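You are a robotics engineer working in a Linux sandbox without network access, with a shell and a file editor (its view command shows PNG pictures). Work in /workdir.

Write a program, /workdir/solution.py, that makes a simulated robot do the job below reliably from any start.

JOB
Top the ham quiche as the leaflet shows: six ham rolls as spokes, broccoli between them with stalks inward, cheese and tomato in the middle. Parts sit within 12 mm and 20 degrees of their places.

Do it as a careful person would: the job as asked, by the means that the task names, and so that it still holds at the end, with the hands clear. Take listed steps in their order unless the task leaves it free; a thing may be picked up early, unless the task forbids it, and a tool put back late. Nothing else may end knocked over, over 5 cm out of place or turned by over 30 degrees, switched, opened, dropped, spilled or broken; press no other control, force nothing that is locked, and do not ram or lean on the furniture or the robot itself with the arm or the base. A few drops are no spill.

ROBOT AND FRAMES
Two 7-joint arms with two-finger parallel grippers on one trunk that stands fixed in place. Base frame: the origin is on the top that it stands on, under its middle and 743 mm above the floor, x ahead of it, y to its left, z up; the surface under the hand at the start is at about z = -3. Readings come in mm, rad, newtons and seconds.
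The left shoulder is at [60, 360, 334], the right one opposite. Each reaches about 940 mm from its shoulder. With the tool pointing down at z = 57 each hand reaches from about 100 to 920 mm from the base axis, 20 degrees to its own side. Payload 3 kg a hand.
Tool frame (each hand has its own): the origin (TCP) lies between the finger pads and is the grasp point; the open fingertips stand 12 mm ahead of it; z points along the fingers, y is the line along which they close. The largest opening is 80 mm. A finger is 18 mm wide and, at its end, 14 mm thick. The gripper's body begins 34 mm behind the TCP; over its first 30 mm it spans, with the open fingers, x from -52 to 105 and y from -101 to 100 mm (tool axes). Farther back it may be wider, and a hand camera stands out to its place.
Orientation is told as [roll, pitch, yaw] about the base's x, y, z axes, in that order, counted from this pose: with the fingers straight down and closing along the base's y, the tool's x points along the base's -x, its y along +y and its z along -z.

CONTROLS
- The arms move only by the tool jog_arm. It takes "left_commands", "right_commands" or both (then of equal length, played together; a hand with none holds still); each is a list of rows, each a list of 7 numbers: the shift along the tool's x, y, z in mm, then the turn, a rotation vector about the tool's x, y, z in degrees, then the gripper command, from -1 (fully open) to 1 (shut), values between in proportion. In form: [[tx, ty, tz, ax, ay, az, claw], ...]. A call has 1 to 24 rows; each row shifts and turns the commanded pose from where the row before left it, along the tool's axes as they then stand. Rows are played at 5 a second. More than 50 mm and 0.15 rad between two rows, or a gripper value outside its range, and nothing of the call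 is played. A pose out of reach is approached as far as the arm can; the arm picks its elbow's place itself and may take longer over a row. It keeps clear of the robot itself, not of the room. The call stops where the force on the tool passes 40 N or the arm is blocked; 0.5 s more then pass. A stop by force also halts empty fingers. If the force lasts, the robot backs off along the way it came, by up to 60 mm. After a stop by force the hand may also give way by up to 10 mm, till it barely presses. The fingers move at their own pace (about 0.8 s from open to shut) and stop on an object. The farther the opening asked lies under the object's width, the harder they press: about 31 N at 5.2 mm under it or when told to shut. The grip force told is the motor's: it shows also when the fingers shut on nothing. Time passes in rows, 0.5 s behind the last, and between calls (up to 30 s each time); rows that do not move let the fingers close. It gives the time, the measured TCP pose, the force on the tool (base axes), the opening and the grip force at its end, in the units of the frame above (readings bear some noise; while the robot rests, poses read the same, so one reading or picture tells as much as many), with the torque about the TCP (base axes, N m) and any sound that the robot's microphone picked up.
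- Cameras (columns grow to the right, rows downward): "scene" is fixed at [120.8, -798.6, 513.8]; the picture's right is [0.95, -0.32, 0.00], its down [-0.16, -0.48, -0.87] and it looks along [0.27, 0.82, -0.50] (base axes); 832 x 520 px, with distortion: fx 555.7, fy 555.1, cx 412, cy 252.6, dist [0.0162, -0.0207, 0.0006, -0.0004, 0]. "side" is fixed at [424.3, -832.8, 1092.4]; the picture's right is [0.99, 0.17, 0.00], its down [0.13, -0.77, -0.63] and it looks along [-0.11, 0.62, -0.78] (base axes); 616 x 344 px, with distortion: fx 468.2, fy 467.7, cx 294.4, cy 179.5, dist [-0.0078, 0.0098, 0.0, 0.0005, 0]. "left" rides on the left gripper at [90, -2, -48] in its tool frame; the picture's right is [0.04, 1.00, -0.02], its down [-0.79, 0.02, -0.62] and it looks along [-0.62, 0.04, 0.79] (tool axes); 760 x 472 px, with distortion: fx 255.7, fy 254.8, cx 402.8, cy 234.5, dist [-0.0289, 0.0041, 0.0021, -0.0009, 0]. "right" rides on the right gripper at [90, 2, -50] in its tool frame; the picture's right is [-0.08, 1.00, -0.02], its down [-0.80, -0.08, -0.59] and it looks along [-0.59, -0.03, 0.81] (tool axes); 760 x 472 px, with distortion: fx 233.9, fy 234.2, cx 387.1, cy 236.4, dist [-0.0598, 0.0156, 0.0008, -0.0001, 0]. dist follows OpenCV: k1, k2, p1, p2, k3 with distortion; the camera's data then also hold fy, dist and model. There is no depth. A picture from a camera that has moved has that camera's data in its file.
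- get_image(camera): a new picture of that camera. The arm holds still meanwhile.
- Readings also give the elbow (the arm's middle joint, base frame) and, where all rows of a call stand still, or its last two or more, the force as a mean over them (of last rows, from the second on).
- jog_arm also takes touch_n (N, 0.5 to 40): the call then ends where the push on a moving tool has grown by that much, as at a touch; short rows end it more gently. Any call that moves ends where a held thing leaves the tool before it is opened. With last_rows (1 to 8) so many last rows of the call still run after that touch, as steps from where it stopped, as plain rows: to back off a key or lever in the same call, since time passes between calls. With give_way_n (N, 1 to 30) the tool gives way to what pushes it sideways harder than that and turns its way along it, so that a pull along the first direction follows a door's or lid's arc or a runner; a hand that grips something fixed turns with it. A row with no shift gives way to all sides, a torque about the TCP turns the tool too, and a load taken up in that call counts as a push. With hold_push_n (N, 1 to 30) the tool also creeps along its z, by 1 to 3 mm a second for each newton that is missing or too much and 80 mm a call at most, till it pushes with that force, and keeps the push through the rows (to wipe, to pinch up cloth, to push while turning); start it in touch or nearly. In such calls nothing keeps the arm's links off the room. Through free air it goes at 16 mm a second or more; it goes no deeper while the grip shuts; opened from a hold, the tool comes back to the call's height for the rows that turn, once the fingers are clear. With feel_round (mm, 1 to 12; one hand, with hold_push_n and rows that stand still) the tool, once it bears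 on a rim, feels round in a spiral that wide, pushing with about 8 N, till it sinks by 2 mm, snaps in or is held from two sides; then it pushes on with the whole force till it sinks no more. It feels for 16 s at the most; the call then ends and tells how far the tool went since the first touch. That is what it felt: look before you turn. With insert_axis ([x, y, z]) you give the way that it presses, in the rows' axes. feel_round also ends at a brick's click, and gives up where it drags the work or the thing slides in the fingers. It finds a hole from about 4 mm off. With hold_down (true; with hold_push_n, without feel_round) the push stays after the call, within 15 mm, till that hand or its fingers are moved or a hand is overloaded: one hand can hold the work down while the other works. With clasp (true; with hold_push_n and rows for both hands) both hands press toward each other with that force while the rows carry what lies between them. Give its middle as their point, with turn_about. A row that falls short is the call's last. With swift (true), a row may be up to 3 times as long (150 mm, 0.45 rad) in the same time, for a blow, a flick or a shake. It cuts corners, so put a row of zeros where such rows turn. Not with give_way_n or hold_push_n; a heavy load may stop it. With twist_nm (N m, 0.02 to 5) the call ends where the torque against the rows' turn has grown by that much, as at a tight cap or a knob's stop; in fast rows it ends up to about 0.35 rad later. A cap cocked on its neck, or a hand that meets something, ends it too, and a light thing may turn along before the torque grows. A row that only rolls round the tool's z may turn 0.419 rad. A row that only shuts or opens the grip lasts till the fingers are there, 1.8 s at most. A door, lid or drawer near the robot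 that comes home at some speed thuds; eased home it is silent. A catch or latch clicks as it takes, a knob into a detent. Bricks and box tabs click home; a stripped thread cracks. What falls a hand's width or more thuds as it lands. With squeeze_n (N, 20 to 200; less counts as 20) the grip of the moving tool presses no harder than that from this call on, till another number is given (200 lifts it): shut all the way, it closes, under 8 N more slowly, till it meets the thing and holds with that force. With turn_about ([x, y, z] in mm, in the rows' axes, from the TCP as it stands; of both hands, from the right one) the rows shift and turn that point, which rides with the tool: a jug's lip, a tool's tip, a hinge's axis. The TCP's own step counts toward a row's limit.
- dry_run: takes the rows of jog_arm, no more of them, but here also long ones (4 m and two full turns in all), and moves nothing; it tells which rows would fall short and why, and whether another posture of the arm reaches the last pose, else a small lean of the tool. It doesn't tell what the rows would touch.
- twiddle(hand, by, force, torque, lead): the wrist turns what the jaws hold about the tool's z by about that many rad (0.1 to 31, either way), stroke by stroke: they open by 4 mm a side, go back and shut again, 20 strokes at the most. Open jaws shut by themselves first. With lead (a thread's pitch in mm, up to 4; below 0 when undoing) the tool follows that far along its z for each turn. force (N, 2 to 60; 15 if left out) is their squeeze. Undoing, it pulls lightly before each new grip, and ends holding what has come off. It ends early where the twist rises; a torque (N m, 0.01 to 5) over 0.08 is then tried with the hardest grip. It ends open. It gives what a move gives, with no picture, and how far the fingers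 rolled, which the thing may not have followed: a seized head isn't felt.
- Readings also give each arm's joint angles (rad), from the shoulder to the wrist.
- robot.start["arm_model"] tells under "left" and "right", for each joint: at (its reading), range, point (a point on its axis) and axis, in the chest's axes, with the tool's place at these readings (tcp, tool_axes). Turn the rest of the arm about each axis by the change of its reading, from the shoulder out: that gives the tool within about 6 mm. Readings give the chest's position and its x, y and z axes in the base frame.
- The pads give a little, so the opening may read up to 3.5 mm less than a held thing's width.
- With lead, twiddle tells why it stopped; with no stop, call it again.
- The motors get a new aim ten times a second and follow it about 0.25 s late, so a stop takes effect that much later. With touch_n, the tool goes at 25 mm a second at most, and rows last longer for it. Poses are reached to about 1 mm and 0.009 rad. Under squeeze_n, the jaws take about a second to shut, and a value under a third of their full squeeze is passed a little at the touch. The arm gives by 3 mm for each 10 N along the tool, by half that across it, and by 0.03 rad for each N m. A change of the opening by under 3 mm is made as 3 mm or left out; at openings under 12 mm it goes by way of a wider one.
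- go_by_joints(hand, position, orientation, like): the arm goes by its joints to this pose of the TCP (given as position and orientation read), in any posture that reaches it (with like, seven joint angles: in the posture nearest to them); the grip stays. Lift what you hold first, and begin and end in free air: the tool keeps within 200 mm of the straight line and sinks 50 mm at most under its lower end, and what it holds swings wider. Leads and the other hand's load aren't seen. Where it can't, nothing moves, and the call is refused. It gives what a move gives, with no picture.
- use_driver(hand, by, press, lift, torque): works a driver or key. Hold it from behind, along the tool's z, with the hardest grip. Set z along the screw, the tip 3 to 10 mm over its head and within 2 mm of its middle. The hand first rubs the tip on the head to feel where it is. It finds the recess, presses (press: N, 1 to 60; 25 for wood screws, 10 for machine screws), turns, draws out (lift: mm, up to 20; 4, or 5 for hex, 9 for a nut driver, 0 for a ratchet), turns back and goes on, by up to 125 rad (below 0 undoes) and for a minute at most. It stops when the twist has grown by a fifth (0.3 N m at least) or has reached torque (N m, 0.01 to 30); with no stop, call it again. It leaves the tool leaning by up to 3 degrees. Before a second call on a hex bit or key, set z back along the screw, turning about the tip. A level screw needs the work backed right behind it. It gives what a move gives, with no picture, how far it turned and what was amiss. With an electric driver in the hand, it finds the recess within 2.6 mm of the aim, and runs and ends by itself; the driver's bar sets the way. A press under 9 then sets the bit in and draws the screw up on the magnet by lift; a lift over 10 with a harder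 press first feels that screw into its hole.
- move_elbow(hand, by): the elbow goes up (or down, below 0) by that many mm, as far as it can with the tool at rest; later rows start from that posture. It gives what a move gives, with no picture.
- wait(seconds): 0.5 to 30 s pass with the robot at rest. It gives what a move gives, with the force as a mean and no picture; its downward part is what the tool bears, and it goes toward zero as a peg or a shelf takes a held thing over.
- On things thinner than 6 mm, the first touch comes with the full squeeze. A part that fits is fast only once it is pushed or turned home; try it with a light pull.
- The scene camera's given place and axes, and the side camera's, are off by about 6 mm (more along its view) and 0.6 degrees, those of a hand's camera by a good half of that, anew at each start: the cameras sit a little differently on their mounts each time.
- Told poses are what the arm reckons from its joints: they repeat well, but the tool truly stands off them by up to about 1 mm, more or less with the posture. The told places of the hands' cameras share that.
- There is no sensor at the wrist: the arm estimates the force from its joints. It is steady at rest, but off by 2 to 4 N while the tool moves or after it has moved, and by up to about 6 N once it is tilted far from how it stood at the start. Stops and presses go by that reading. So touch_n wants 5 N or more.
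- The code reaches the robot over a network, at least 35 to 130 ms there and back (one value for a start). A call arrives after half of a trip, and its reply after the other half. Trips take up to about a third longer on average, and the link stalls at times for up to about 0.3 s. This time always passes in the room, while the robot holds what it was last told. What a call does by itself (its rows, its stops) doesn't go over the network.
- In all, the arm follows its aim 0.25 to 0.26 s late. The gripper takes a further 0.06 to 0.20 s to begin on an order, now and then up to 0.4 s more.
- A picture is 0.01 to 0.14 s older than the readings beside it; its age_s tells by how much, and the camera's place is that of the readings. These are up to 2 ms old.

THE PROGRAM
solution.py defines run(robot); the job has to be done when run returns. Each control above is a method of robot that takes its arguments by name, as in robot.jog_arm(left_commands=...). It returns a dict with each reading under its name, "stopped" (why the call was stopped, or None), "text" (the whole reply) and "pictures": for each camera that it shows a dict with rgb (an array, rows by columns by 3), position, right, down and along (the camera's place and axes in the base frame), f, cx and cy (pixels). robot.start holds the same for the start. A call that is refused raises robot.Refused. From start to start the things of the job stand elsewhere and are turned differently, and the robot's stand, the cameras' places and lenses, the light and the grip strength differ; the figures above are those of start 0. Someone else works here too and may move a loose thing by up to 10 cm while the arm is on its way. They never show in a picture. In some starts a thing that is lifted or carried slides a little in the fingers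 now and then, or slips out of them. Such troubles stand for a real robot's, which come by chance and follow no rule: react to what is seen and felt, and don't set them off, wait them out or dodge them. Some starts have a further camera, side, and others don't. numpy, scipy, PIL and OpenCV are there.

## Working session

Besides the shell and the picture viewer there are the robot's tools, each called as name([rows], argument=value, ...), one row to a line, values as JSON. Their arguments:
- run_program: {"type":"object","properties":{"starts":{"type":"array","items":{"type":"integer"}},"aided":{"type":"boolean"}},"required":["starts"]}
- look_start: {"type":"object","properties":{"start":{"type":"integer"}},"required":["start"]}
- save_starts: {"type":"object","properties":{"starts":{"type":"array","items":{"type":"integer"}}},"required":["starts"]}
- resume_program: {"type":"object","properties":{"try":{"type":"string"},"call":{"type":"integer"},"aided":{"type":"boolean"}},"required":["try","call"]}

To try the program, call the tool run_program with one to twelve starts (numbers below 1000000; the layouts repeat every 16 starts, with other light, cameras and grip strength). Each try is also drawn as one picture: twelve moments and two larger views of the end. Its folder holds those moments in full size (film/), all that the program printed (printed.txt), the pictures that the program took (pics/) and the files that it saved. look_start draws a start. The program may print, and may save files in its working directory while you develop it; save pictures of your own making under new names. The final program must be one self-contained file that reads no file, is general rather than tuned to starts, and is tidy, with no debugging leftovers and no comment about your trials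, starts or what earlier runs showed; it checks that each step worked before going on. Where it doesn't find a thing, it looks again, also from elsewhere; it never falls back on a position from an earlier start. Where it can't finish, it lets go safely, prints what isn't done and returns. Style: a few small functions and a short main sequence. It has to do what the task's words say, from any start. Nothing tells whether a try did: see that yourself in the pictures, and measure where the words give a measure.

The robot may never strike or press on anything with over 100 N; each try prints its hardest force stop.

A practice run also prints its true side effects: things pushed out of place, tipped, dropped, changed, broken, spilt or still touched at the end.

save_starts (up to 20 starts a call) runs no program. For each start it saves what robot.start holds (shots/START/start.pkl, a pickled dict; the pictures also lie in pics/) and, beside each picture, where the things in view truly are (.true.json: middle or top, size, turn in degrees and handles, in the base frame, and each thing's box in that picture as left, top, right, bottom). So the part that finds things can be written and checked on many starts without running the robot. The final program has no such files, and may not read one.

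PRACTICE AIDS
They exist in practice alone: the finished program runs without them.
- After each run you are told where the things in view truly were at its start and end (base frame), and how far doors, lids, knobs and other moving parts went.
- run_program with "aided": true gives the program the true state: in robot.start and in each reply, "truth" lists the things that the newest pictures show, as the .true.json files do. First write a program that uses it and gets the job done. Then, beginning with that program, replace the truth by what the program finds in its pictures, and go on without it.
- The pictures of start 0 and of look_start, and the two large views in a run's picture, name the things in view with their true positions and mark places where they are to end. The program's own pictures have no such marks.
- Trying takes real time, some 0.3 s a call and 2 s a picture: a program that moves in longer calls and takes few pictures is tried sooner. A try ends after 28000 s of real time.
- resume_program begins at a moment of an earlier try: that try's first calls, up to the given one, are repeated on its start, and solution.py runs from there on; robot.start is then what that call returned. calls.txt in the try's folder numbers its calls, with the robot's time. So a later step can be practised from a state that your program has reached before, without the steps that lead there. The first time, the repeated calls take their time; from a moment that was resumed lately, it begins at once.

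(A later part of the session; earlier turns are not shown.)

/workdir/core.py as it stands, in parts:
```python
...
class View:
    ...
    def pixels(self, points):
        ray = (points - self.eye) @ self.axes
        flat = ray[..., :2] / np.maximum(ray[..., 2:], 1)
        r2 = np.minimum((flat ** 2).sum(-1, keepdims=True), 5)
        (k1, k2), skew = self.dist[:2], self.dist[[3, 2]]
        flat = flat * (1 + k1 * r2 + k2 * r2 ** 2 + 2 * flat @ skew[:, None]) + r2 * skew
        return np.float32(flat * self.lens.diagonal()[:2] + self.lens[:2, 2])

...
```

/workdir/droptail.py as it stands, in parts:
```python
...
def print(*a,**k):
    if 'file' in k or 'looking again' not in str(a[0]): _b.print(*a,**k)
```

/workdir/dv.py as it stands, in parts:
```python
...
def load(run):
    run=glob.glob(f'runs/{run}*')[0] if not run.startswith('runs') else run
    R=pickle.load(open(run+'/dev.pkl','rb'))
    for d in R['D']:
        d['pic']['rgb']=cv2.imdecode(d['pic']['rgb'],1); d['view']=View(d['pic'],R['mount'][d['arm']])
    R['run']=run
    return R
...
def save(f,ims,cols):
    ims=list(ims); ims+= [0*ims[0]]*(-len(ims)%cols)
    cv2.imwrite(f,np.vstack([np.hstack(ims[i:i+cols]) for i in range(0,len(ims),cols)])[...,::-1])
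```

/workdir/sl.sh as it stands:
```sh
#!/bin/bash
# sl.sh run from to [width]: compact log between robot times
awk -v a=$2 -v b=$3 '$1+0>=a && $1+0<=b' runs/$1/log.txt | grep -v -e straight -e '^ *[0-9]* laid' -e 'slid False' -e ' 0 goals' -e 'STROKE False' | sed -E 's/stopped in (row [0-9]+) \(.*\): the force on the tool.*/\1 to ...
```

resume_program(try="066_start324", call=210)

```text
start 324: the program ran to its end; ended at 293 s after 8 calls; force stops 0; side effects: none; picture: runs/067_start324/film.png
truly, at the start (base frame, mm): ham quiche middle [321.0, -19.0, 18.0], turned -103.0 degrees; broccoli floret middle [287.0, 344.0, 7.0], turned 105.0 degrees; broccoli floret middle [190.0, 360.0, 3.0], turned -58.0 degrees; broccoli floret middle [277.0, 241.0, 7.0], turned 138.0 degrees; broccoli floret middle [381.0, 483.0, 3.0], turned -64.0 degrees; broccoli floret middle [352.0, 305.0, 7.0], turned -28.0 degrees; broccoli floret middle [330.0, 246.0, 7.0], turned 135.0 degrees; ham roll middle [291.0, -187.0, 13.0], turned 157.0 degrees; ham roll middle [298.0, -242.0, 13.0], turned 3.0 degrees; ham roll middle [284.0, -297.0, 13.0], turned -162.0 degrees; ham roll middle [369.0, -183.0, 13.0], turned -53.0 degrees; ham roll middle [388.0, -231.0, 13.0], turned 16.0 degrees; ham roll middle [380.0, -297.0, 13.0], turned -123.0 degrees; goat cheese round middle [311.0, -432.0, 6.0], turned -46.0 degrees; cherry tomato half middle [231.0, -306.0, 8.0], turned 146.0 degrees; quiche leaflet middle [599.0, 88.0, 127.0], turned -87.0 degrees
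truly, at the end (base frame, mm): ham quiche middle [321.0, -19.0, 18.0], turned -103.0 degrees; broccoli floret middle [286.0, 343.0, 7.0], turned 105.0 degrees; broccoli floret middle [190.0, 360.0, 3.0], turned -58.0 degrees; broccoli floret middle [277.0, 241.0, 7.0], turned 138.0 degrees; broccoli floret middle [381.0, 483.0, 3.0], turned -64.0 degrees; broccoli floret middle [352.0, 305.0, 7.0], turned -28.0 degrees; broccoli floret middle [330.0, 246.0, 7.0], turned 135.0 degrees; ham roll middle [291.0, -187.0, 13.0], turned 157.0 degrees; ham roll middle [298.0, -242.0, 13.0], turned 3.0 degrees; ham roll middle [284.0, -297.0, 13.0], turned -162.0 degrees; ham roll middle [369.0, -183.0, 13.0], turned -53.0 degrees; ham roll middle [388.0, -231.0, 13.0], turned 16.0 degrees; ham roll middle [380.0, -297.0, 13.0], turned -123.0 degrees; goat cheese round middle [319.0, -20.0, 27.0], turned 149.0 degrees; cherry tomato half middle [231.0, -306.0, 8.0], turned 146.0 degrees; floret plate middle [312.0, 291.0, 7.0], turned -84.0 degrees
truly, parts that move: window handle turns from 0 (shut) to 90 (open) degrees: 0 at the start, 0 to 0 on the way, 0 at the end
23.5 {'squeeze_n': 20} 25.7 8.1 None 287.0
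23.5 {} 25.7 8.2 None 287.8
23.5 {} 25.7 8.0 None 288.6
23.5 {} 25.7 8.8 None 289.3
23.5 {} 25.7 7.8 None 290.1
23.5 {} 25.7 8.5 None 290.8
35 {} 35.0 0.1 None 291.8
35 {} 35.0 0.1 None 292.6
```

```bash
cd /workdir; ./sl.sh 066_start307 680 1100 170 | head -40; cat dv.py; grep -h -A3 -E 'MOVE call [0-9]+ \w+ t\[' runs/0{52,59,61,66}*/log.txt | grep -E 'MOVE| grip ' | sed -E 's/MOVE call [0-9]+//; s/ room.*//; s/\.0\b//g; s/, /,/g' | tr '\n' ' ' | sed -E 's/ +/ /g; s/ [0-9]+ (left|right)/\n\1/g' | awk 'NR%1==0' | cut -c1-90 | head -70
```

```text
  684 413 left t[231,-375,-1.6]0(0.76) (0,15) (180,0,2.5,0) room 30 -> [361,-115,49,267,0] room 21.6
  698   low [230.6,-375.6,5,195,0] F [0.1,-0.8,-0.1] w 42.8 0
  700 TROUBLE in jog stopped in row 1 (left hand): the held thing left the tool 
  748 loose -1 q[360.9,-114.8,12.4]0(1.00) B[398.6,-425.4,-5.1]108(0.87) t[231.1,-377,-1.6]0(0.59)
  785 plan left t[231.1,-377,-1.6]0(0.59) 1 targets risk 7.5 True 21 dry 1s 
  785 495 left t[231.1,-377,-1.6]0(0.59) (0,45) (180,-15,2.5,0) room 10 -> [360,-115,50,267,-15] room 17.7
  799   low [230.7,-377.4,6.9,225,-15] F [1.4,-0.1,-0.8] w 39.2 0.1
  801  fingers got no proper hold of the tomato half 
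  848 loose -1 q[360.3,-115,12.4]0(1.00) B[399.1,-425.5,-5.1]108(0.87) t[230.5,-376.2,-1.6]0(0.55)
  883 plan left t[230.5,-376.2,-1.6]0(0.55) 1 targets risk 7.5 True 30 dry 1s 
  883 585 left t[230.5,-376.2,-1.6]0(0.55) (0,30) (180,-15,2.5,0) room 10.2 -> [360,-115,50,252,-15] room 16.9
  898   low [230.5,-378.1,6.9,210,-15] F [0.5,0,-0.3] w 39.2 0
  899  fingers got no proper hold of the tomato half 
  947 loose -1 q[360.1,-114.7,12.4]0(1.00) B[398.9,-425.3,-5.1]108(0.87) t[230.5,-376.3,-1.6]0(0.54)
  981 plan left t[230.5,-376.3,-1.6]0(0.54) 1 targets risk 7.5 False 30 dry 1s hort: row 8,9,10,11 (row 8: the arm would meet the other arm; sho
  991 plan right t[230.5,-376.3,-1.6]0(0.54) 1 targets risk 10 True 3 dry 0s 
  991 681 right t[230.5,-376.3,-1.6]0(0.54) (0,120) (180,48,2.5,3) room 10 -> [358,-113,51,492,48] room 16.2
 1001   low [232.3,-379.4,7.6,300,48] F [-1,-2.7,4.7] w 38.9 0.1
 1002 TROUBLE in jog stopped in row 1 (right hand): the held thing left the tool 
 1035 loose -1 q[360.1,-115,12.4]0(1.00) B[399.1,-425.5,-5.1]108(0.87)
 1091 loose -1 q[360.4,-115,12.4]0(1.00) B[398.8,-425.4,-5.1]108(0.87) t[228.5,-377.3,-1.6]0(0.51)
import pickle,cv2,numpy as np,sys,glob
import core as C
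from core import *
np.set_printoptions(precision=1,suppress=True,linewidth=200)
KN={'goat cheese round':CHEESE,'ham roll':HAM,'broccoli floret':FLORET,'cherry tomato half':TOMATO,'ham quiche':QUICHE}
def load(run):
    run=glob.glob(f'runs/{run}*')[0] if not run.startswith('runs') else run
    R=pickle.load(open(run+'/dev.pkl','rb'))
    for d in R['D']:
        d['pic']['rgb']=cv2.imdecode(d['pic']['rgb'],1); d['view']=View(d['pic'],R['mount'][d['arm']])
    R['run']=run
    return R
def rect(v,mid,n=130,step=1): return cv2.remap(v.rgb,v.pixels(grid(mid,n,step)),None,cv2.INTER_CUBIC)[::-1,::-1]
def save(f,ims,cols):
    ims=list(ims); ims+= [0*ims[0]]*(-len(ims)%cols)
    cv2.imwrite(f,np.vstack([np.hstack(ims[i:i+cols]) for i in range(0,len(ims),cols)])[...,::-1])

right t[193.3,-373.4,5.5]0(0.57) (0,150) (180,48,2.5,0) 1290 grip 24 26.2 13
left t[210.4,-315.4,7.7]0(0.86) (0,15) (180,0,2.5,0)
right t[232.6,-305.6,12.1]0(0.78) (0,45) (0,40,2.5,0) 1026 grip 24 26.9 7.2
left t[63.2,-73.3,3.7]0(0.78) (0,165) (0,0,2.5,0) 1402 grip 24 26.9 8.8
right t[206,-357.7,10.5]0(0.77) (0,0) (0,48,2.5,3) 961 grip 24 25.8 12.6
right t[212,-456,1.9]0(0.75) (0,15) (0,40,2.5,0) 980 grip 24 27 9.3
left t[240.3,-369.4,7.1]0(0.80) (0,30) (180,0,2.5,0) 1324 grip 24 26.1 15.3
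right t[236.8,-241.4,17.1]0(0.92) (0,75) (0,30,2.5,0) 955 grip 24 27 8.3
right t[216.1,-352.5,18.1]0(0.77) (0,15) (0,48,2.5,3) 886 grip 24 27 8.9
right t[154.5,-266.6,-1.4]0(0.81) (0,60) (0,48,2.5,3) 1234 grip 24 27 10.6
right t[322.6,-153.7,8.6]0(0.90) (0,90) (0,0,2.5,0) 1310 grip 24 27 9.9
right t[211.3,-455.3,2.6]0(0.77) (0,15) (0,40,2.5,0) 1115 grip 24 26.4 12.5
right t[165.3,-210.3,10.5]0(0.66) (0,60) (0,30,2.5,3) 894 grip 24 26.5 9.9
left t[232.4,-375.6,-1.7]0(0.75) (0,15) (180,0,2.5,0) 740 grip 24 25.4 13.1
left t[63.1,-73.3,3.6]0(0.75) (0,165) (0,0,2.5,0) 1447 grip 24 27 10.1
left t[240.1,-369,6.9]0(0.74) (0,30) (180,0,2.5,0) 1096 grip 24 25.2 11.5
right t[237.6,-241.3,17.6]0(0.89) (0,75) (0,30,2.5,0) 890 grip 24 27 10.7
left t[210.7,-393.8,5.3]0(0.79) (0,30) (180,-15,2.5,0) 1104 grip 24 26.6 12.1
right t[223.4,-420.8,7.8]0(0.62) (0,15) (0,40,2.5,0) 1202 grip 24 26.9 11.5
right t[155.2,-266.4,-1.1]0(0.82) (0,60) (0,48,2.5,3) 1125 grip 24 26.8 12.2
right t[181.1,-92.1,7.8]0(0.74) (0,0) (0,10,2.5,0) 829 grip 24 26.5 11.3
left t[210.1,-394,5.4]0(0.86) (0,30) (180,-15,2.5,0) 1033 grip 24 26.2 12.7
right t[232.7,-305.2,12.2]0(0.76) (0,45) (0,40,2.5,0) 1044 grip 24 25.5 12.3
left t[64.1,-72.8,3.7]0(0.81) (0,165) (0,0,2.5,0) 1210 grip 24 25.2 8.8
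left t[240.7,-369.7,7.1]0(0.84) (0,30) (180,0,2.5,0) 1721 grip 24 26.4 14.2
left t[209.8,-393.6,5.1]0(0.86) (0,30) (180,-15,2.5,0) 1042 grip 24 25.7 11.9
right t[285.9,-214.3,15.2]0(0.85) (0,60) (0,10,2.5,0) 980 grip 24 26.5 10
right t[232.3,-306.1,12.8]0(0.77) (0,45) (0,40,2.5,0) 1132 grip 24 26 6.4
right t[166.4,-209.9,11]0(0.84) (0,60) (0,30,2.5,3) 881 grip 24 26.2 12.2
left t[210.2,-316.3,7]0(0.85) (0,0) (180,0,2.5,0)
left t[210.4,-316.3,7]0(0.85) (0,15) (180,-15,2.5,0) 999 grip 24 26.7 13
left t[231,-375,-1.6]0(0.76) (0,15) (180,0,2.5,0)
left t[231.1,-377,-1.6]0(0.59) (0,45) (180,-15,2.5,0)
left t[230.5,-376.2,-1.6]0(0.55) (0,30) (180,-15,2.5,0)
right t[230.5,-376.3,-1.6]0(0.54) (0,120) (180,48,2.5,3)
right t[228.5,-377.3,-1.6]0(0.51) (0,135) (180,40,2.5,0)
right t[454.4,-335.1,8.4]0(0.50) (0,60) (0,0,2.5,0)
right t[454.9,-334.6,8.4]0(0.50) (0,165) (180,0,2.5,0)
right t[454.5,-335.4,8.4]0(0.49) (0,75) (0,0,2.5,0)
right t[454.2,-335.2,8.4]0(0.50) (0,90) (0,10,2.5,0)
left t[63.3,-72.9,3.6]0(0.73) (0,165) (0,0,2.5,0) 1415 grip 24 26.9 11.3
right t[205.8,-358,10.8]0(0.88) (0,0) (0,48,2.5,3) 1027 grip 24 27 8.4
right t[211.2,-455,2.5]0(0.75) (0,15) (0,40,2.5,0) 1174 grip 24 25.6 13.6
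left t[210.3,-393.9,5.1]0(0.75) (0,30) (180,-15,2.5,0) 1048 grip 24 26 14.3
right t[286.4,-214.7,15.2]0(0.81) (0,60) (0,10,2.5,0) 1589 grip 24 26.4 11.6
right t[223.5,-420.3,8.6]0(0.77) (0,15) (0,40,2.5,0) 978 grip 24 26.9 10.5
right t[180.5,-93.4,7.8]0(0.56) (0,0) (0,10,2.5,0) 1092 grip 24 26.6 12.5
right t[232.7,-305.9,12.1]0(0.80) (0,45) (0,40,2.5,0) 1186 grip 24 25.7 4.9 
```

```bash
cd /workdir && cat > v1.py <<'E'
from dv import *
R=load('066_start307')
ims=[]
for d in R['D']:
    if d['tag']=='pick' and d['clock']>680:
        p=np.array([231,-376,-2.]) if d['clock']<1150 else np.array([454,-335,8.])
        c,r=d['view'].pixels(p).astype(int); im=d['view'].rgb[max(r-40,0):r+40,c-40:c+40]
        im=cv2.resize(im,(240,240),interpolation=cv2.INTER_CUBIC); cv2.putText(im,'%d'%d['clock'],(5,20),0,.6,(255,255,0),2); ims.append(im)
save('t.png',ims,5)
E
python3 v1.py; grep -E '^(41[3-9]|42[0-9]) ' runs/066_start307/calls.txt | tr '\n' ';'
```

```text
413 684.3 s dry_run;414 684.4 s dry_run;415 689.9 s jog_arm;416 692.5 s jog_arm;417 692.6 s get_image;418 694.0 s jog_arm;419 698.2 s jog_arm;420 699.6 s jog_arm;421 700.4 s jog_arm;422 702.6 s jog_arm;423 708.2 s jog_arm;424 710.2 s jog_arm;425 712.2 s go_by_joints;426 712.3 s dry_run;427 715.6 s jog_arm;428 718.4 s jog_arm;429 720.4 s go_by_joints;Traceback (most recent call last):
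  File "/workdir/v1.py", line 8, in <module>
    im=cv2.resize(im,(240,240),interpolation=cv2.INTER_CUBIC); cv2.putText(im,'%d'%d['clock'],(5,20),0,.6,(255,255,0),2); ims.append(im)
cv2.error: OpenCV(4.12.0) /io/opencv/modules/imgproc/src/resize.cpp:4208: error: (-215:Assertion failed) !ssize.empty() in function 'resize'
```

View /workdir/t.png

```text
The path /workdir/t.png does not exist. Please provide a valid path.
```

```bash
cd /workdir && cat > v1.py <<'E'
from dv import *
R=load('066_start307')
ims=[]
for d in R['D']:
    if d['tag']=='pick' and d['clock']>680:
        p=min([np.array([231,-376,-2.]),np.array([454,-335,8.])],key=lambda p:norm(p-d['view'].eye))
        c,r=d['view'].pixels(p).astype(int); im=d['view'].rgb[max(r-50,0):r+50,c-50:c+50]
        im=cv2.resize(im,(240,240),interpolation=cv2.INTER_CUBIC); cv2.putText(im,'%d'%d['clock'],(5,20),0,.6,(255,255,0),2); ims.append(im)
save('t.png',ims,5)
E
python3 v1.py
```

```text
(no output)
```

View /workdir/t.png

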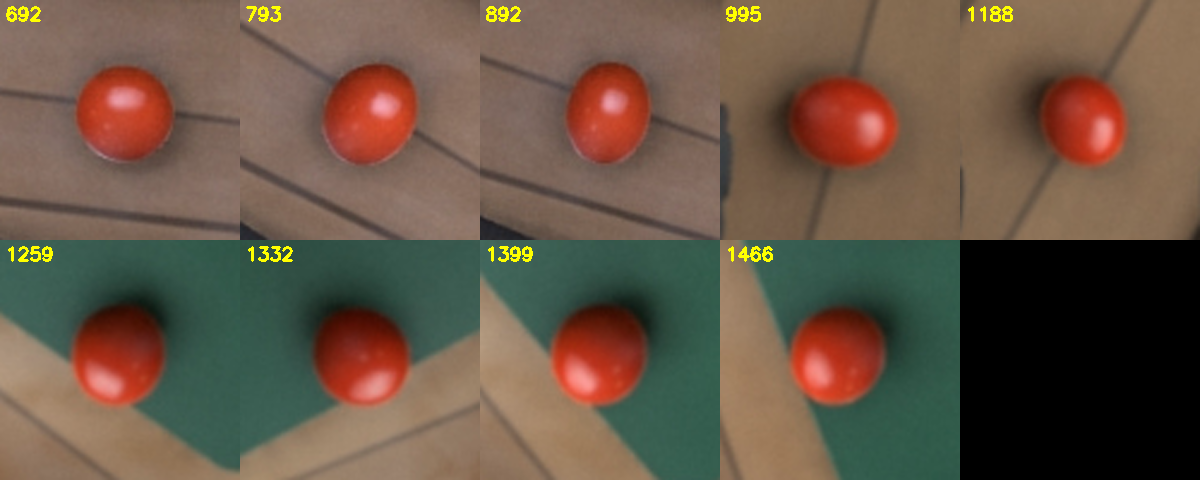

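```bash
cd /workdir && cat > solution.py <<'E'
def run(robot):
    def j(w,dz=0,**k):
        r=robot.jog_arm(left_commands=[[0,0,dz,0,0,0,1-w/40]],**k); return r['left_grip_width'],r['left_grip_force'],*([r['stopped'][-20:]] if r['stopped'] else [])
    for g in 29,28.5,28,27.5,27,26.5,26,25:
        print(g,j(g,squeeze_n=20),j(g),j(g)); j(36)
    j(36,-40)
E
```

```text
(no output)
```

resume_program(try="066_start307", call=419)

```text
start 307: the program ran to its end; ended at 730 s after 33 calls; force stops 0; side effects: tomato half broken; picture: runs/068_start307/film.png
truly, at the start (base frame, mm): ham quiche middle [361.0, -116.0, 14.0], turned -79.0 degrees; broccoli floret middle [190.0, 167.0, 3.0], turned -73.0 degrees; broccoli floret middle [233.0, 123.0, 3.0], turned 95.0 degrees; broccoli floret middle [247.0, 73.0, 3.0], turned 3.0 degrees; broccoli floret middle [249.0, 195.0, 3.0], turned -176.0 degrees; broccoli floret middle [278.0, 159.0, 3.0], turned -42.0 degrees; broccoli floret middle [329.0, 114.0, 3.0], turned -15.0 degrees; ham roll middle [319.0, -362.0, 8.0], turned -159.0 degrees; ham roll middle [343.0, -398.0, 8.0], turned 34.0 degrees; ham roll middle [341.0, -454.0, 8.0], turned 24.0 degrees; ham roll middle [429.0, -308.0, 8.0], turned -13.0 degrees; ham roll middle [438.0, -367.0, 8.0], turned 21.0 degrees; ham roll middle [451.0, -427.0, 8.0], turned -71.0 degrees; goat cheese round middle [498.0, -428.0, 7.0], turned -56.0 degrees; cherry tomato half middle [232.0, -375.0, -2.0], turned -164.0 degrees; quiche leaflet middle [604.0, -74.0, 123.0], turned -76.0 degrees
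truly, at the end (base frame, mm): ham quiche middle [361.0, -116.0, 14.0], turned -79.0 degrees; broccoli floret middle [423.0, -103.0, 25.0], turned 9.0 degrees; broccoli floret middle [317.0, -68.0, 25.0], turned 130.0 degrees; broccoli floret middle [300.0, -129.0, 25.0], turned -169.0 degrees; broccoli floret middle [381.0, -53.0, 25.0], turned 73.0 degrees; broccoli floret middle [343.0, -175.0, 25.0], turned -108.0 degrees; broccoli floret middle [403.0, -163.0, 25.0], turned -46.0 degrees; ham roll middle [351.0, -59.0, 24.0], turned -78.0 degrees; ham roll middle [321.0, -153.0, 24.0], turned 42.0 degrees; ham roll middle [374.0, -170.0, 24.0], turned 102.0 degrees; ham roll middle [401.0, -78.0, 24.0], turned 42.0 degrees; ham roll middle [313.0, -98.0, 24.0], turned 162.0 degrees; ham roll middle [414.0, -132.0, 24.0], turned -18.0 degrees; goat cheese round middle [360.0, -114.0, 23.0], turned 16.0 degrees; cherry tomato half middle [232.0, -376.0, -2.0], turned -164.0 degrees; ham board middle [401.0, -426.0, -5.0], turned -71.0 degrees
29 (29.2, 0.3) (29.2, 0.7) (29.2, 0.1)
28.5 (28.4, 1.0) (28.4, 1.3) (28.4, 1.3)
28 (28.1, 1.6) (28.1, 1.8) (28.1, 1.7)
27.5 (28.1, 3.2) (28.1, 2.4) (28.1, 2.5)
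27 (27.4, 5.0) (27.4, 5.4) (27.4, 5.2)
26.5 (27.0, 6.7) (27.0, 6.1) (27.0, 6.6)
26 (22.3, 21.8, 'now the measured one') (25.6, 0.1) (25.6, 0.0)
25 (24.8, 0.4) (24.8, 0.7) (24.8, 0.5)
```

```bash
cd /workdir; for r in runs/02[2-9]* runs/03[0-2]*; do if [ $(wc -l < $r/solution.py) -lt 80 ]; then echo "== $r"; cat $r/solution.py | head -24 | cut -c1-170; head -c 1500 $r/printed.txt; fi; done 2>/dev/null | head -190
```

```text
== runs/022_start11
def run(robot):
    print(robot.start['right_grip_width'],robot.start['right_grip_force'])
21.4 14.6
== runs/025_start10
def run(robot):
    def j(w,**k):
        r=robot.jog_arm(left_commands=[[0,0,0,0,0,0,1-w/40]],**k)
        return '%.1f:%.1f/%.1f%s'%(w,r['left_grip_width'],r['left_grip_force'],'!' if r['stopped'] else '')
    robot.get_image(camera='left')
    o=[]
    for w in (31,30,29,28):
        o.append(j(w)); j(38)
    print(*o)
    r=robot.get_image(camera='left'); print([t for t in r['truth'] if 'tomato' in str(t)])
    print(j(24.8,squeeze_n=200),j(24.8))
    r=robot.get_image(camera='left'); print([t for t in r['truth'] if 'tomato' in str(t)])
    j(38)
31.0:31.3/0.1 30.0:30.3/0.0 29.0:28.7/0.0 28.0:27.7/0.0
[{'name': 'cherry tomato half', 'centre': [210.0, -395.0, 5.0], 'size': [30.0, 29.0, 17.0], 'yaw': -79.0, 'tilt': 0, 'foot_top_z': [-3.0, 13.0]}]
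24.8:25.3/3.3 24.8:25.3/2.5
[{'name': 'cherry tomato half', 'centre': [210.0, -395.0, 5.0], 'size': [30.0, 29.0, 17.0], 'yaw': -79.0, 'tilt': 0, 'foot_top_z': [-3.0, 13.0]}]
== runs/026_start10
def run(robot):
    def j(w,dz=0,**k):
        r=robot.jog_arm(left_commands=[[0,0,dz,0,0,0,1-w/40]],**k)
        return '%.1f:%.1f/%.1f%s'%(w,r['left_grip_width'],r['left_grip_force'],'!' if r['stopped'] else '')
    o=[]
    for w in (27,26):
        o.append(j(w)); j(38)
    for dz in (1,1,1):
        j(38,dz); r=robot.wait(seconds=.5); o.append('\nz%.1f F%.1f'%(r['left_position'][2],r['left_wrist_force'][2]))
        for w in (30,29,28,27,26):
            o.append(j(w)); j(38)
            if float(o[-1].split('/')[1].strip('!'))>.5: break
    print(*o)
27.0:27.4/5.6 26.0:26.9/5.5! 
z12.5 F-0.7 30.0:29.8/0.0 29.0:28.9/0.4 28.0:28.2/1.6 
z11.3 F-0.4 30.0:30.3/0.1 29.0:29.2/0.1 28.0:27.9/0.1 27.0:26.9/0.0 26.0:26.2/1.1 
z10.8 F0.2 30.0:29.9/0.1 29.0:29.1/0.2 28.0:28.1/0.0 27.0:27.0/0.1 26.0:26.2/0.8
== runs/027_start10
def run(robot):
    print(robot.start['text'][:900])
clock: 882.1
left_position: [210.9, -394.0, 13.5]
left_orientation: [0.004, -0.262, -2.618]
left_wrist_force: [1.4, 0.0, -0.4]
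left_mean force: [1.37, 0.04, -0.48]
left_torque: [-0.27, 0.12, 0.14]
left_grip_width: 38.2
left_grip_force: 0.0
left_joint angles: [0.97, 1.218, 0.557, 1.15, -0.358, 0.822, -1.201]
left_elbow: [205.1, 71.1, 377.0]
right_position: [226.1, -649.9, 400.6]
right_orientation: [0.002, 0.006, -1.049]
right_wrist_force: [-0.1, -0.3, -1.1]
right_mean force: [-0.13, -0.26, -1.1]
right_torque: [0.16, 0.14, 0.12]
right_grip_width: 80.1
right_grip_force: 0.0
right_joint angles: [-0.061, -1.014, -0.709, 2.501, -0.581, 1.536, 0.588]
right_elbow: [-177.8, -399.0, 553.8]
left joints allow a turn about the tool's z of: [1.396, 0.0]
chest position: [0.1, -0.1, 334.0]
chest axes: [[1.0, 0.0, 0.0], [0.0, 1.0, 0.0], [0.0, 0.0, 1.0]]
== runs/028_start10
import numpy as np, cv2
def run(robot):
    def j(*ws,dz=0,**k):
        r=robot.jog_arm(left_commands=[[0,0,dz,0,0,0,1-w/40] for w in ws],**k)
        return '%.1f/%.1f%s'%(r['left_grip_width'],r['left_grip_force'],'!' if r['stopped'] else '')
    def px():
        p=robot.get_image(camera='left')['pictures']['left']['rgb'][330:460,290:440].astype(float)
        m=(p[...,0]>2*p[...,1])&(p[...,0]>90)
        n,l,s,c=cv2.connectedComponentsWithStats(m.astype(np.uint8)); return s[1+s[1:,4].argmax(),2]
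    def t(w,o=38,**k):
        a=j(o); b=j(w,**k); j(38); p=px(); print('%s>%s:%s px%d;'%(a.split('/')[0],w,b,p),end=' '); return p<p0-2
    p0=px(); print(p0)
    for w,o in [(27,38)]*4+[(27,31)]*3+[(27.5,31)]*3+[(28,31.5)]*3+[(28,38)]*3+[(26.5,31)]*3:
        if t(w,o): break
93
38.2>27:21.8/20.2! px78; == runs/029_start10
import numpy as np, cv2
def run(robot):
    def j(*ws,dz=0,**k):
        r=robot.jog_arm(left_commands=[[0,0,dz,0,0,0,1-w/40] for w in ws],**k)
        return '%.1f/%.1f%s'%(r['left_grip_width'],r['left_grip_force'],'!' if r['stopped'] else '')
    def px():
        p=robot.get_image(camera='left')['pictures']['left']['rgb'][330:460,290:440].astype(float)
        m=(p[...,0]>2*p[...,1])&(p[...,0]>90)
        n,l,s,c=cv2.connectedComponentsWithStats(m.astype(np.uint8)); return s[1+s[1:,4].argmax(),2]
    def t(w,o=38,**k):
        a=j(o); b=j(w,**k); j(38); p=px(); print('%s>%s:%s px%d;'%(a.split('/')[0],w,b,p),end=' '); return p<p0-2
    p0=px(); print(p0)
    for w,o in [(24,38)]*3+[(23,38)]*2+[(24.8,38)]*3:
        if t(w,o): break
93
38.2>24:25.7/10.2 px90; == runs/030_start10
def run(robot):
    pass
```

```bash
cd /workdir && ./sl.sh 066_start307 130 200 150 | head -12;  ./sl.sh 066_start316 130 210 150 | head -12; cat > solution.py <<'E'
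import numpy as np
def run(robot):
    h='left' if robot.start['left_position'][2]<100 else 'right'
    def j(w,dz=0,**k):
        r=robot.jog_arm(**{h+'_commands':[[0,0,dz,0,0,0,1-w/40]]},**k); return r[h+'_grip_width'],r[h+'_grip_force']
    for n in 20,200:
        o=[]
        for g in np.arange(27,21.9,-.25):
            a=j(g,squeeze_n=n); b=j(g); o.append('%.2f:%.1f/%.1f%s'%(g,b[0]-g,(a[1]+b[1])/2,'*' if abs(a[1]-b[1])>4 else '')); j(34)
        print(n,*o)
    j(36,-40)
E
grep -E ' 1[5-9][0-9]\.[0-9] s' runs/066_start307/calls.txt | tr '\n' ';' | sed 's/ s //g; s/_arm//g'; echo; grep -E ' (1[5-9]|20)[0-9]\.[0-9] s' runs/066_start316/calls.txt | tr '\n' ';' | sed 's/ s //g; s/_arm//g'
```

```text
  161 127 right c[496.8,-427.6,6.4]0(0.80) (0,15) (0,0,2.5,0) room 18.5 -> [360,-115,33,87,0] room 29.6
  174   low [497.8,-427.5,15,15,0] F [-1.2,-1.7,-0.7] w 56.2 0.1
  175   grip 39 40.7 12.5
  186   low [360,-114.9,32.5,87,0] F [-0.2,-0.6,0.1] w 40.7 13
  196 148 right b[249.9,194.5,2.4]183(0.74) (5.5,0) (0,0,2.5,3) room 7.6 -> [382,-47,33,72,0] room 3.3
  131 loose 1 p[303,187.1,24.1]0(0.65) b[353,163.1,12.6]102(0.84) b[274.6,116.1,12.6]59(0.79) b[286.6,190.5,12.6]55(0.77) b[332.8,118.2,12.6]178(0.77)
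  131 loose -1 q[320.6,-125.2,22.6]0(0.67) B[336.3,-400.5,5.1]98(0.64) c[355.2,-526.9,16.6]0(0.88) h[367.6,-369.1,18.1]174(0.86) h[360.7,-301,18.1]156
  131 set up call 119 table 0.1 tall 3730 [[-0.6,-1,-0.1,-0,0.1,-0.1],[-1.3,-2.3,1.9,-0.1,-0.2,0.1]]
  131 122 right c[355.2,-526.9,16.6]0(0.88) (0,90) (0,0,2.5,3) room 30 -> [321,-122,43,96,0] room 29.6
  175   low [355,-523.1,25.2,90,0] F [-0.6,-0.6,1] w 56.2 0.1
  176   grip 39 41 4.8
  187   low [320.9,-122,42.7,96,0] F [-0.8,-0.5,-0.1] w 41 5.4
  210 147 left b[286.6,190.5,12.6]55(0.77) (5.5,0) (180,30,2.5,0) room 11 -> [377,-85,46,216,30] room 4.1
122 156.6dry_run;123 160.2jog;124 161.0jog;125 161.1get_image;126 163.8dry_run;127 163.9dry_run;128 163.9dry_run;129 168.5jog;130 168.6get_image;131 169.8jog;132 173.8jog;133 175.0jog;134 177.2jog;135 177.2dry_run;136 181.2jog;137 181.3get_image;138 182.5jog;139 186.5jog;140 187.5jog;141 189.3jog;142 189.4dry_run;143 194.4jog;144 195.5jog;145 195.6get_image;146 196.7get_image;147 199.3dry_run;148 199.4dry_run;149 199.5dry_run;
120 160.9get_image;121 164.3dry_run;122 164.4dry_run;123 164.6dry_run;124 169.6jog;125 169.7get_image;126 171.0jog;127 175.1jog;128 176.1jog;129 178.3jog;130 178.5dry_run;131 181.9jog;132 182.1get_image;133 183.3jog;134 187.4jog;135 188.4jog;136 190.3jog;137 190.4dry_run;138 195.4jog;139 196.7jog;140 196.8get_image;141 198.7get_image;142 201.7dry_run;143 205.7jog;144 208.6jog;
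```

```bash
cd /workdir && grep -E '^15[0-7] ' runs/066_start307/calls.txt | tr '\n' ';'; echo;  grep -E '^1(4[7-9]|5[0-7]) ' runs/066_start316/calls.txt | tr '\n' ';'
```

```text
150 204.8 s jog_arm;151 207.4 s jog_arm;152 207.5 s get_image;153 208.9 s jog_arm;154 213.1 s jog_arm;155 214.4 s jog_arm;156 216.6 s jog_arm;157 216.7 s dry_run;
147 210.6 s dry_run;148 210.7 s dry_run;149 216.2 s jog_arm;150 217.5 s jog_arm;151 217.6 s get_image;152 219.0 s jog_arm;153 223.1 s jog_arm;154 224.5 s jog_arm;155 226.8 s jog_arm;156 226.9 s dry_run;157 231.6 s jog_arm;
```

resume_program(try="066_start307", call=154)

```text
start 307: the program ran to its end; ended at 338 s after 127 calls; force stops 0; side effects: floret broken; picture: runs/069_start307/film.png
truly, at the start (base frame, mm): ham quiche middle [361.0, -116.0, 14.0], turned -79.0 degrees; broccoli floret middle [190.0, 167.0, 3.0], turned -73.0 degrees; broccoli floret middle [233.0, 123.0, 3.0], turned 95.0 degrees; broccoli floret middle [247.0, 73.0, 3.0], turned 3.0 degrees; broccoli floret middle [249.0, 195.0, 3.0], turned -176.0 degrees; broccoli floret middle [278.0, 159.0, 3.0], turned -42.0 degrees; broccoli floret middle [329.0, 114.0, 3.0], turned -15.0 degrees; ham roll middle [319.0, -362.0, 8.0], turned -159.0 degrees; ham roll middle [343.0, -398.0, 8.0], turned 34.0 degrees; ham roll middle [341.0, -454.0, 8.0], turned 24.0 degrees; ham roll middle [429.0, -308.0, 8.0], turned -13.0 degrees; ham roll middle [438.0, -367.0, 8.0], turned 21.0 degrees; ham roll middle [451.0, -427.0, 8.0], turned -71.0 degrees; goat cheese round middle [498.0, -428.0, 7.0], turned -56.0 degrees; cherry tomato half middle [232.0, -375.0, -2.0], turned -164.0 degrees; quiche leaflet middle [604.0,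 -74.0, 123.0], turned -76.0 degrees
truly, at the end (base frame, mm): ham quiche middle [361.0, -116.0, 14.0], turned -79.0 degrees; broccoli floret middle [190.0, 167.0, 3.0], turned -73.0 degrees; broccoli floret middle [233.0, 123.0, 3.0], turned 95.0 degrees; broccoli floret middle [247.0, 73.0, 3.0], turned 3.0 degrees; broccoli floret middle [249.0, 195.0, 3.0], turned -176.0 degrees; broccoli floret middle [278.0, 159.0, 3.0], turned -42.0 degrees; broccoli floret middle [329.0, 114.0, 3.0], turned -15.0 degrees; ham roll middle [319.0, -362.0, 8.0], turned -159.0 degrees; ham roll middle [343.0, -398.0, 8.0], turned 34.0 degrees; ham roll middle [341.0, -454.0, 8.0], turned 24.0 degrees; ham roll middle [429.0, -308.0, 8.0], turned -13.0 degrees; ham roll middle [438.0, -367.0, 8.0], turned 21.0 degrees; ham roll middle [451.0, -427.0, 8.0], turned -71.0 degrees; goat cheese round middle [360.0, -114.0, 23.0], turned 16.0 degrees; cherry tomato half middle [232.0, -375.0, -2.0], turned -164.0 degrees; floret plate middle [263.0, 141.0, 3.0], turned -59.0 degrees
20 27.00:0.0/1.6 26.75:-0.1/1.8 26.50:0.1/15.7* 26.25:-0.4/0.0 26.00:-0.1/0.1 25.75:0.6/0.1 25.50:-0.3/0.3 25.25:-0.1/0.5 25.00:0.6/0.0 24.75:0.1/1.1 24.50:-0.7/5.9 24.25:0.2/2.5 24.00:0.1/0.1 23.75:0.4/0.2 23.50:-0.1/1.5 23.25:1.2/0.0 23.00:-0.3/1.9 22.75:1.4/0.0 22.50:0.2/2.1* 22.25:0.1/5.8 22.00:0.7/3.5
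200 27.00:-0.4/0.1 26.75:-0.1/0.0 26.50:0.1/0.1 26.25:0.4/0.0 26.00:-0.4/0.1 25.75:-0.1/0.1 25.50:0.1/0.1 25.25:0.4/0.1 25.00:-0.2/0.1 24.75:0.1/0.1 24.50:0.3/0.1 24.25:0.6/0.1 24.00:-0.2/0.2 23.75:0.1/0.1 23.50:0.3/0.2 23.25:0.1/1.4 23.00:-0.7/6.0 22.75:0.2/2.6 22.50:-2.3/27.4 22.25:0.4/1.6 22.00:0.3/3.0
```

resume_program(try="066_start316", call=153)

```text
start 316: the program ran to its end; ended at 359 s after 127 calls; force stops 0; side effects: none; picture: runs/070_start316/film.png
truly, at the start (base frame, mm): ham quiche middle [321.0, -125.0, 23.0], turned 7.0 degrees; broccoli floret middle [160.0, 242.0, 8.0], turned 110.0 degrees; broccoli floret middle [286.0, 191.0, 12.0], turned 56.0 degrees; broccoli floret middle [275.0, 117.0, 12.0], turned 59.0 degrees; broccoli floret middle [357.0, 240.0, 12.0], turned -134.0 degrees; broccoli floret middle [352.0, 163.0, 12.0], turned 103.0 degrees; broccoli floret middle [332.0, 118.0, 12.0], turned 178.0 degrees; ham roll middle [291.0, -322.0, 17.0], turned 17.0 degrees; ham roll middle [287.0, -363.0, 17.0], turned 12.0 degrees; ham roll middle [272.0, -414.0, 17.0], turned -17.0 degrees; ham roll middle [361.0, -300.0, 17.0], turned -23.0 degrees; ham roll middle [367.0, -370.0, 17.0], turned 173.0 degrees; ham roll middle [407.0, -406.0, 17.0], turned 12.0 degrees; goat cheese round middle [355.0, -527.0, 16.0], turned 126.0 degrees; cherry tomato half middle [223.0, -420.0, 8.0], turned 51.0 degrees; quiche leaflet middle [571.0, -50.0, 132.0], turned -83.0 degrees
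truly, at the end (base frame, mm): ham quiche middle [321.0, -125.0, 23.0], turned 7.0 degrees; broccoli floret middle [160.0, 242.0, 8.0], turned 110.0 degrees; broccoli floret middle [287.0, 191.0, 12.0], turned 56.0 degrees; broccoli floret middle [275.0, 117.0, 12.0], turned 59.0 degrees; broccoli floret middle [357.0, 240.0, 12.0], turned -134.0 degrees; broccoli floret middle [352.0, 163.0, 12.0], turned 103.0 degrees; broccoli floret middle [332.0, 118.0, 12.0], turned 178.0 degrees; ham roll middle [291.0, -322.0, 17.0], turned 17.0 degrees; ham roll middle [287.0, -363.0, 17.0], turned 12.0 degrees; ham roll middle [272.0, -414.0, 17.0], turned -17.0 degrees; ham roll middle [361.0, -300.0, 17.0], turned -23.0 degrees; ham roll middle [367.0, -370.0, 17.0], turned 173.0 degrees; ham roll middle [407.0, -406.0, 17.0], turned 12.0 degrees; goat cheese round middle [321.0, -126.0, 32.0], turned 132.0 degrees; cherry tomato half middle [223.0, -420.0, 8.0], turned 51.0 degrees; floret plate middle [304.0, 187.0, 12.0], turned -95.0 degrees
20 27.00:0.7/1.4 26.75:0.6/2.2 26.50:1.6/0.2 26.25:-2.1/22.6 26.00:0.5/3.4 25.75:0.8/3.3 25.50:1.0/3.0 25.25:1.2/2.8 25.00:1.1/4.6 24.75:1.4/5.8 24.50:1.6/5.2 24.25:1.4/5.8 24.00:1.7/5.8 23.75:1.9/6.8 23.50:2.2/7.7 23.25:2.1/8.6 23.00:2.4/8.9 22.75:2.6/9.3 22.50:2.9/11.2 22.25:3.1/11.2 22.00:3.4/11.3
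200 27.00:0.3/0.5 26.75:0.1/1.2 26.50:-0.4/5.2 26.25:0.6/2.3 26.00:0.5/2.8 25.75:0.8/2.8 25.50:1.0/3.0 25.25:-1.4/24.3 25.00:0.7/3.7 24.75:0.9/3.5 24.50:0.9/5.8 24.25:1.4/3.8 24.00:1.4/5.1 23.75:1.6/5.2 23.50:1.9/5.5 23.25:2.1/5.8 23.00:2.0/8.2 22.75:2.2/8.0 22.50:2.5/8.8 22.25:2.8/8.7 22.00:2.6/11.3
```

```bash
cd /workdir && cat > solution.py <<'E'
import numpy as np
def run(robot):
    h='left' if robot.start['left_position'][2]<100 else 'right'
    def j(*ws,dz=0,**k):
        r=robot.jog_arm(**{h+'_commands':[[0,0,dz*(-1)**i,0,0,0,1-w/40] for i,w in enumerate(ws)]},**k); return r[h+'_grip_width'],r[h+'_grip_force'],bool(r['stopped'])
    print(j(0),j(0,0,0,0,0,0,0,0,0,0)); w=j(0)[0]; j(36); rng=np.random.default_rng(0); D=[]
    for style in 'A','B':
        for g in np.linspace(w+2.6,w-1.6,70):
            a=j(g) if style=='A' else j(*[g]*6,dz=.2)
            b=[robot.wait(seconds=.5) for _ in range(3)]
            D.append((style=='B',g,*a,b[-1][h+'_grip_width'],np.mean([r[h+'_grip_force'] for r in b]))); j(36)
    np.save('D.npy',np.array(D,float))
E
```

```text
(no output)
```

resume_program(try="066_start307", call=154)

```text
start 307: the program ran to its end; ended at 1063 s after 704 calls; force stops 0; side effects: floret broken; picture: runs/071_start307/film.png
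truly, at the start (base frame, mm): ham quiche middle [361.0, -116.0, 14.0], turned -79.0 degrees; broccoli floret middle [190.0, 167.0, 3.0], turned -73.0 degrees; broccoli floret middle [233.0, 123.0, 3.0], turned 95.0 degrees; broccoli floret middle [247.0, 73.0, 3.0], turned 3.0 degrees; broccoli floret middle [249.0, 195.0, 3.0], turned -176.0 degrees; broccoli floret middle [278.0, 159.0, 3.0], turned -42.0 degrees; broccoli floret middle [329.0, 114.0, 3.0], turned -15.0 degrees; ham roll middle [319.0, -362.0, 8.0], turned -159.0 degrees; ham roll middle [343.0, -398.0, 8.0], turned 34.0 degrees; ham roll middle [341.0, -454.0, 8.0], turned 24.0 degrees; ham roll middle [429.0, -308.0, 8.0], turned -13.0 degrees; ham roll middle [438.0, -367.0, 8.0], turned 21.0 degrees; ham roll middle [451.0, -427.0, 8.0], turned -71.0 degrees; goat cheese round middle [498.0, -428.0, 7.0], turned -56.0 degrees; cherry tomato half middle [232.0, -375.0, -2.0], turned -164.0 degrees; quiche leaflet middle [604.0, -74.0, 123.0], turned -76.0 degrees
truly, at the end (base frame, mm): ham quiche middle [361.0, -116.0, 14.0], turned -79.0 degrees; broccoli floret middle [190.0, 168.0, 3.0], turned -73.0 degrees; broccoli floret middle [233.0, 124.0, 3.0], turned 94.0 degrees; broccoli floret middle [247.0, 74.0, 3.0], turned 3.0 degrees; broccoli floret middle [247.0, 194.0, 3.0], turned -177.0 degrees; broccoli floret middle [278.0, 160.0, 3.0], turned -42.0 degrees; broccoli floret middle [329.0, 114.0, 3.0], turned -16.0 degrees; ham roll middle [319.0, -362.0, 8.0], turned -159.0 degrees; ham roll middle [343.0, -398.0, 8.0], turned 34.0 degrees; ham roll middle [341.0, -454.0, 8.0], turned 24.0 degrees; ham roll middle [429.0, -308.0, 8.0], turned -13.0 degrees; ham roll middle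 [438.0, -367.0, 8.0], turned 21.0 degrees; ham roll middle [451.0, -427.0, 8.0], turned -71.0 degrees; goat cheese round middle [360.0, -114.0, 23.0], turned 16.0 degrees; cherry tomato half middle [232.0, -375.0, -2.0], turned -164.0 degrees; floret plate middle [263.0, 141.0, 3.0], turned -59.0 degrees
(17.3, 36.8, False) (15.5, 37.3, False)
```

```bash
cd /workdir && python3 -c "
import numpy as np
D=np.load('runs/071_start307/D.npy')
for s in 0,1: print(*['%.1f:%.1f/%.1f%s%s'%(g,w2,f2,'!' if st else '','(%.0f)'%f if abs(f-f2)>2 else '') for b,g,w,f,st,w2,f2 in D if b==s])
"
```

```text
17.7:18.0/2.2 17.6:16.9/6.3 17.6:16.9/6.5 17.5:17.6/2.7 17.5:16.9/6.2 17.4:17.6/3.0 17.3:15.5/32.0 17.3:15.5/32.6 17.2:15.5/32.1 17.2:15.5/32.9 17.1:15.5/32.1 17.0:15.5/31.3! 17.0:15.5/31.8! 16.9:17.6/3.6 16.8:17.6/3.9 16.8:17.6/3.7 16.7:17.6/3.7 16.7:15.5/28.5! 16.6:15.5/28.9 16.5:15.1/37.0(20) 16.5:15.5/36.7(21) 16.4:15.5/37.1! 16.4:15.5/36.7(13) 16.3:15.5/36.9! 16.2:16.9/7.2 16.2:16.9/8.2 16.1:17.3/4.9(13) 16.1:17.3/7.6 16.0:16.9/8.3 15.9:16.9/8.3 15.9:16.9/7.3 15.8:16.9/7.6 15.8:16.9/7.7(14) 15.7:16.6/7.5(14) 15.6:16.9/7.6 15.6:16.6/7.9 15.5:16.6/10.5 15.4:16.9/8.5 15.4:16.6/8.1 15.3:16.6/10.5 15.3:16.6/10.5 15.2:16.6/11.2 15.1:16.6/11.1 15.1:16.6/11.2 15.0:16.6/11.4 15.0:16.6/11.6(14) 14.9:16.6/11.2 14.8:16.6/14.7 14.8:16.6/11.2 14.7:16.6/14.5 14.7:16.6/11.5 14.6:16.2/14.0 14.5:16.2/14.0 14.5:16.2/12.0 14.4:16.2/14.4 14.4:16.2/12.1 14.3:16.2/15.1 14.2:16.2/14.8 14.2:16.2/15.0 14.1:16.2/17.4 14.0:16.2/14.6 14.0:16.2/17.5 13.9:16.2/18.6 13.9:16.2/18.4 13.8:16.2/18.3 13.7:16.2/18.7 13.7:16.2/18.4 13.6:16.2/15.5 13.6:16.2/15.5 13.5:16.2/16.3
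17.7:17.3/5.9 17.6:17.3/6.4 17.6:17.3/6.2 17.5:17.6/2.6 17.5:16.9/6.5 17.4:17.6/2.8 17.3:15.5/31.2 17.3:15.5/32.2 17.2:15.5/32.2 17.2:15.5/32.2! 17.1:15.5/32.1! 17.0:17.6/3.4 17.0:17.6/3.6 16.9:17.6/3.8 16.8:17.6/3.7 16.8:17.6/4.0 16.7:17.6/3.4 16.7:17.3/6.9 16.6:15.5/37.1! 16.5:17.3/6.6 16.5:17.3/4.5 16.4:17.3/7.3 16.4:17.3/5.2 16.3:16.9/7.6 16.2:16.9/8.1 16.2:17.3/8.0 16.1:16.9/7.3 16.1:17.3/7.8 16.0:16.9/8.3 15.9:16.9/7.6 15.9:16.9/7.5 15.8:16.9/7.9 15.8:16.9/10.6 15.7:16.9/11.1 15.6:16.9/8.2 15.6:16.9/11.1 15.5:16.9/8.3 15.4:16.9/9.8 15.4:16.9/11.3 15.3:16.9/11.2 15.3:16.9/10.3 15.2:16.6/13.0 15.1:16.6/13.2 15.1:16.6/11.0 15.0:16.6/13.0 15.0:16.6/11.3 14.9:16.6/14.5 14.8:16.6/11.4 14.8:16.6/14.1 14.7:16.6/14.7 14.7:16.6/14.6 14.6:16.6/15.7 14.5:16.6/14.8 14.5:16.6/14.3 14.4:16.6/17.4 14.4:16.6/14.8 14.3:16.6/15.2 14.2:16.6/17.9 14.2:16.6/15.6 14.1:16.6/18.0 14.0:16.2/17.2 14.0:16.2/18.1 13.9:16.2/14.6 13.9:16.2/18.3 13.8:16.2/18.3 13.7:16.2/20.3 13.7:16.2/18.2 13.6:16.2/18.4 13.6:16.2/18.2 13.5:16.2/18.3
```

```bash
cd /workdir && cat > solution.py <<'E'
def run(robot):
    print(robot.start['left_grip_width'],robot.start['left_grip_force'],robot.start['text'][-300:])
    for _ in range(3): r=robot.wait(seconds=.5); print(r['left_grip_width'],r['left_grip_force'])
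E
```

```text
(no output)
```

resume_program(try="066_start307", call=420)

```text
start 307: the program ran to its end; ended at 703 s after 3 calls; force stops 0; side effects: tomato half broken; picture: runs/072_start307/film.png
truly, at the start (base frame, mm): ham quiche middle [361.0, -116.0, 14.0], turned -79.0 degrees; broccoli floret middle [190.0, 167.0, 3.0], turned -73.0 degrees; broccoli floret middle [233.0, 123.0, 3.0], turned 95.0 degrees; broccoli floret middle [247.0, 73.0, 3.0], turned 3.0 degrees; broccoli floret middle [249.0, 195.0, 3.0], turned -176.0 degrees; broccoli floret middle [278.0, 159.0, 3.0], turned -42.0 degrees; broccoli floret middle [329.0, 114.0, 3.0], turned -15.0 degrees; ham roll middle [319.0, -362.0, 8.0], turned -159.0 degrees; ham roll middle [343.0, -398.0, 8.0], turned 34.0 degrees; ham roll middle [341.0, -454.0, 8.0], turned 24.0 degrees; ham roll middle [429.0, -308.0, 8.0], turned -13.0 degrees; ham roll middle [438.0, -367.0, 8.0], turned 21.0 degrees; ham roll middle [451.0, -427.0, 8.0], turned -71.0 degrees; goat cheese round middle [498.0, -428.0, 7.0], turned -56.0 degrees; cherry tomato half middle [232.0, -375.0, -2.0], turned -164.0 degrees; quiche leaflet middle [604.0, -74.0, 123.0], turned -76.0 degrees
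truly, at the end (base frame, mm): ham quiche middle [361.0, -116.0, 14.0], turned -79.0 degrees; broccoli floret middle [423.0, -103.0, 25.0], turned 9.0 degrees; broccoli floret middle [317.0, -68.0, 25.0], turned 130.0 degrees; broccoli floret middle [300.0, -129.0, 25.0], turned -169.0 degrees; broccoli floret middle [381.0, -53.0, 25.0], turned 73.0 degrees; broccoli floret middle [343.0, -175.0, 25.0], turned -108.0 degrees; broccoli floret middle [403.0, -163.0, 25.0], turned -46.0 degrees; ham roll middle [351.0, -59.0, 24.0], turned -78.0 degrees; ham roll middle [321.0, -153.0, 24.0], turned 42.0 degrees; ham roll middle [374.0, -170.0, 24.0], turned 102.0 degrees; ham roll middle [401.0, -78.0, 24.0], turned 42.0 degrees; ham roll middle [313.0, -98.0, 24.0], turned 162.0 degrees; ham roll middle [414.0, -132.0, 24.0], turned -18.0 degrees; goat cheese round middle [360.0, -114.0, 23.0], turned 16.0 degrees; cherry tomato half middle [232.0, -376.0, -2.0], turned -164.0 degrees; ham board middle [401.0, -426.0, -5.0], turned -71.0 degrees
23.4 1.4 ight_elbow: [-178.1, -405.0, 553.1]
left joints allow a turn about the tool's z of: [1.047, -0.349]
chest position: [0.1, 0.1, 333.8]
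chest axes: [[1.0, 0.0, 0.0], [0.0, 1.0, 0.0], [0.0, 0.0, 1.0]]
stopped in row 1 (left hand): the held thing left the tool; the commanded pose is now the measured one
24.1 0.0
24.1 0.1
24.1 0.0
```

```bash
cd /workdir && cat > solution.py <<'E'
def run(robot):
    def j(w,dz=0,**k):
        r=robot.jog_arm(left_commands=[[0,0,dz,0,0,0,1-w/40]],**k); return r['left_grip_width'],r['left_grip_force'],*([r['stopped'][-20:]] if r['stopped'] else [])
    def wt():
        r=robot.wait(seconds=5); return r['left_grip_width'],r['left_grip_force']
    print(j(24,squeeze_n=20),wt(),wt(),wt()); j(36)
    for g in 29,28.5,28,27.5,27,26.5,26,25.5,25:
        a=j(g); print(g,a); j(36)
        if a[1]>.9: break
    j(36,-40)
E
```

```text
(no output)
```

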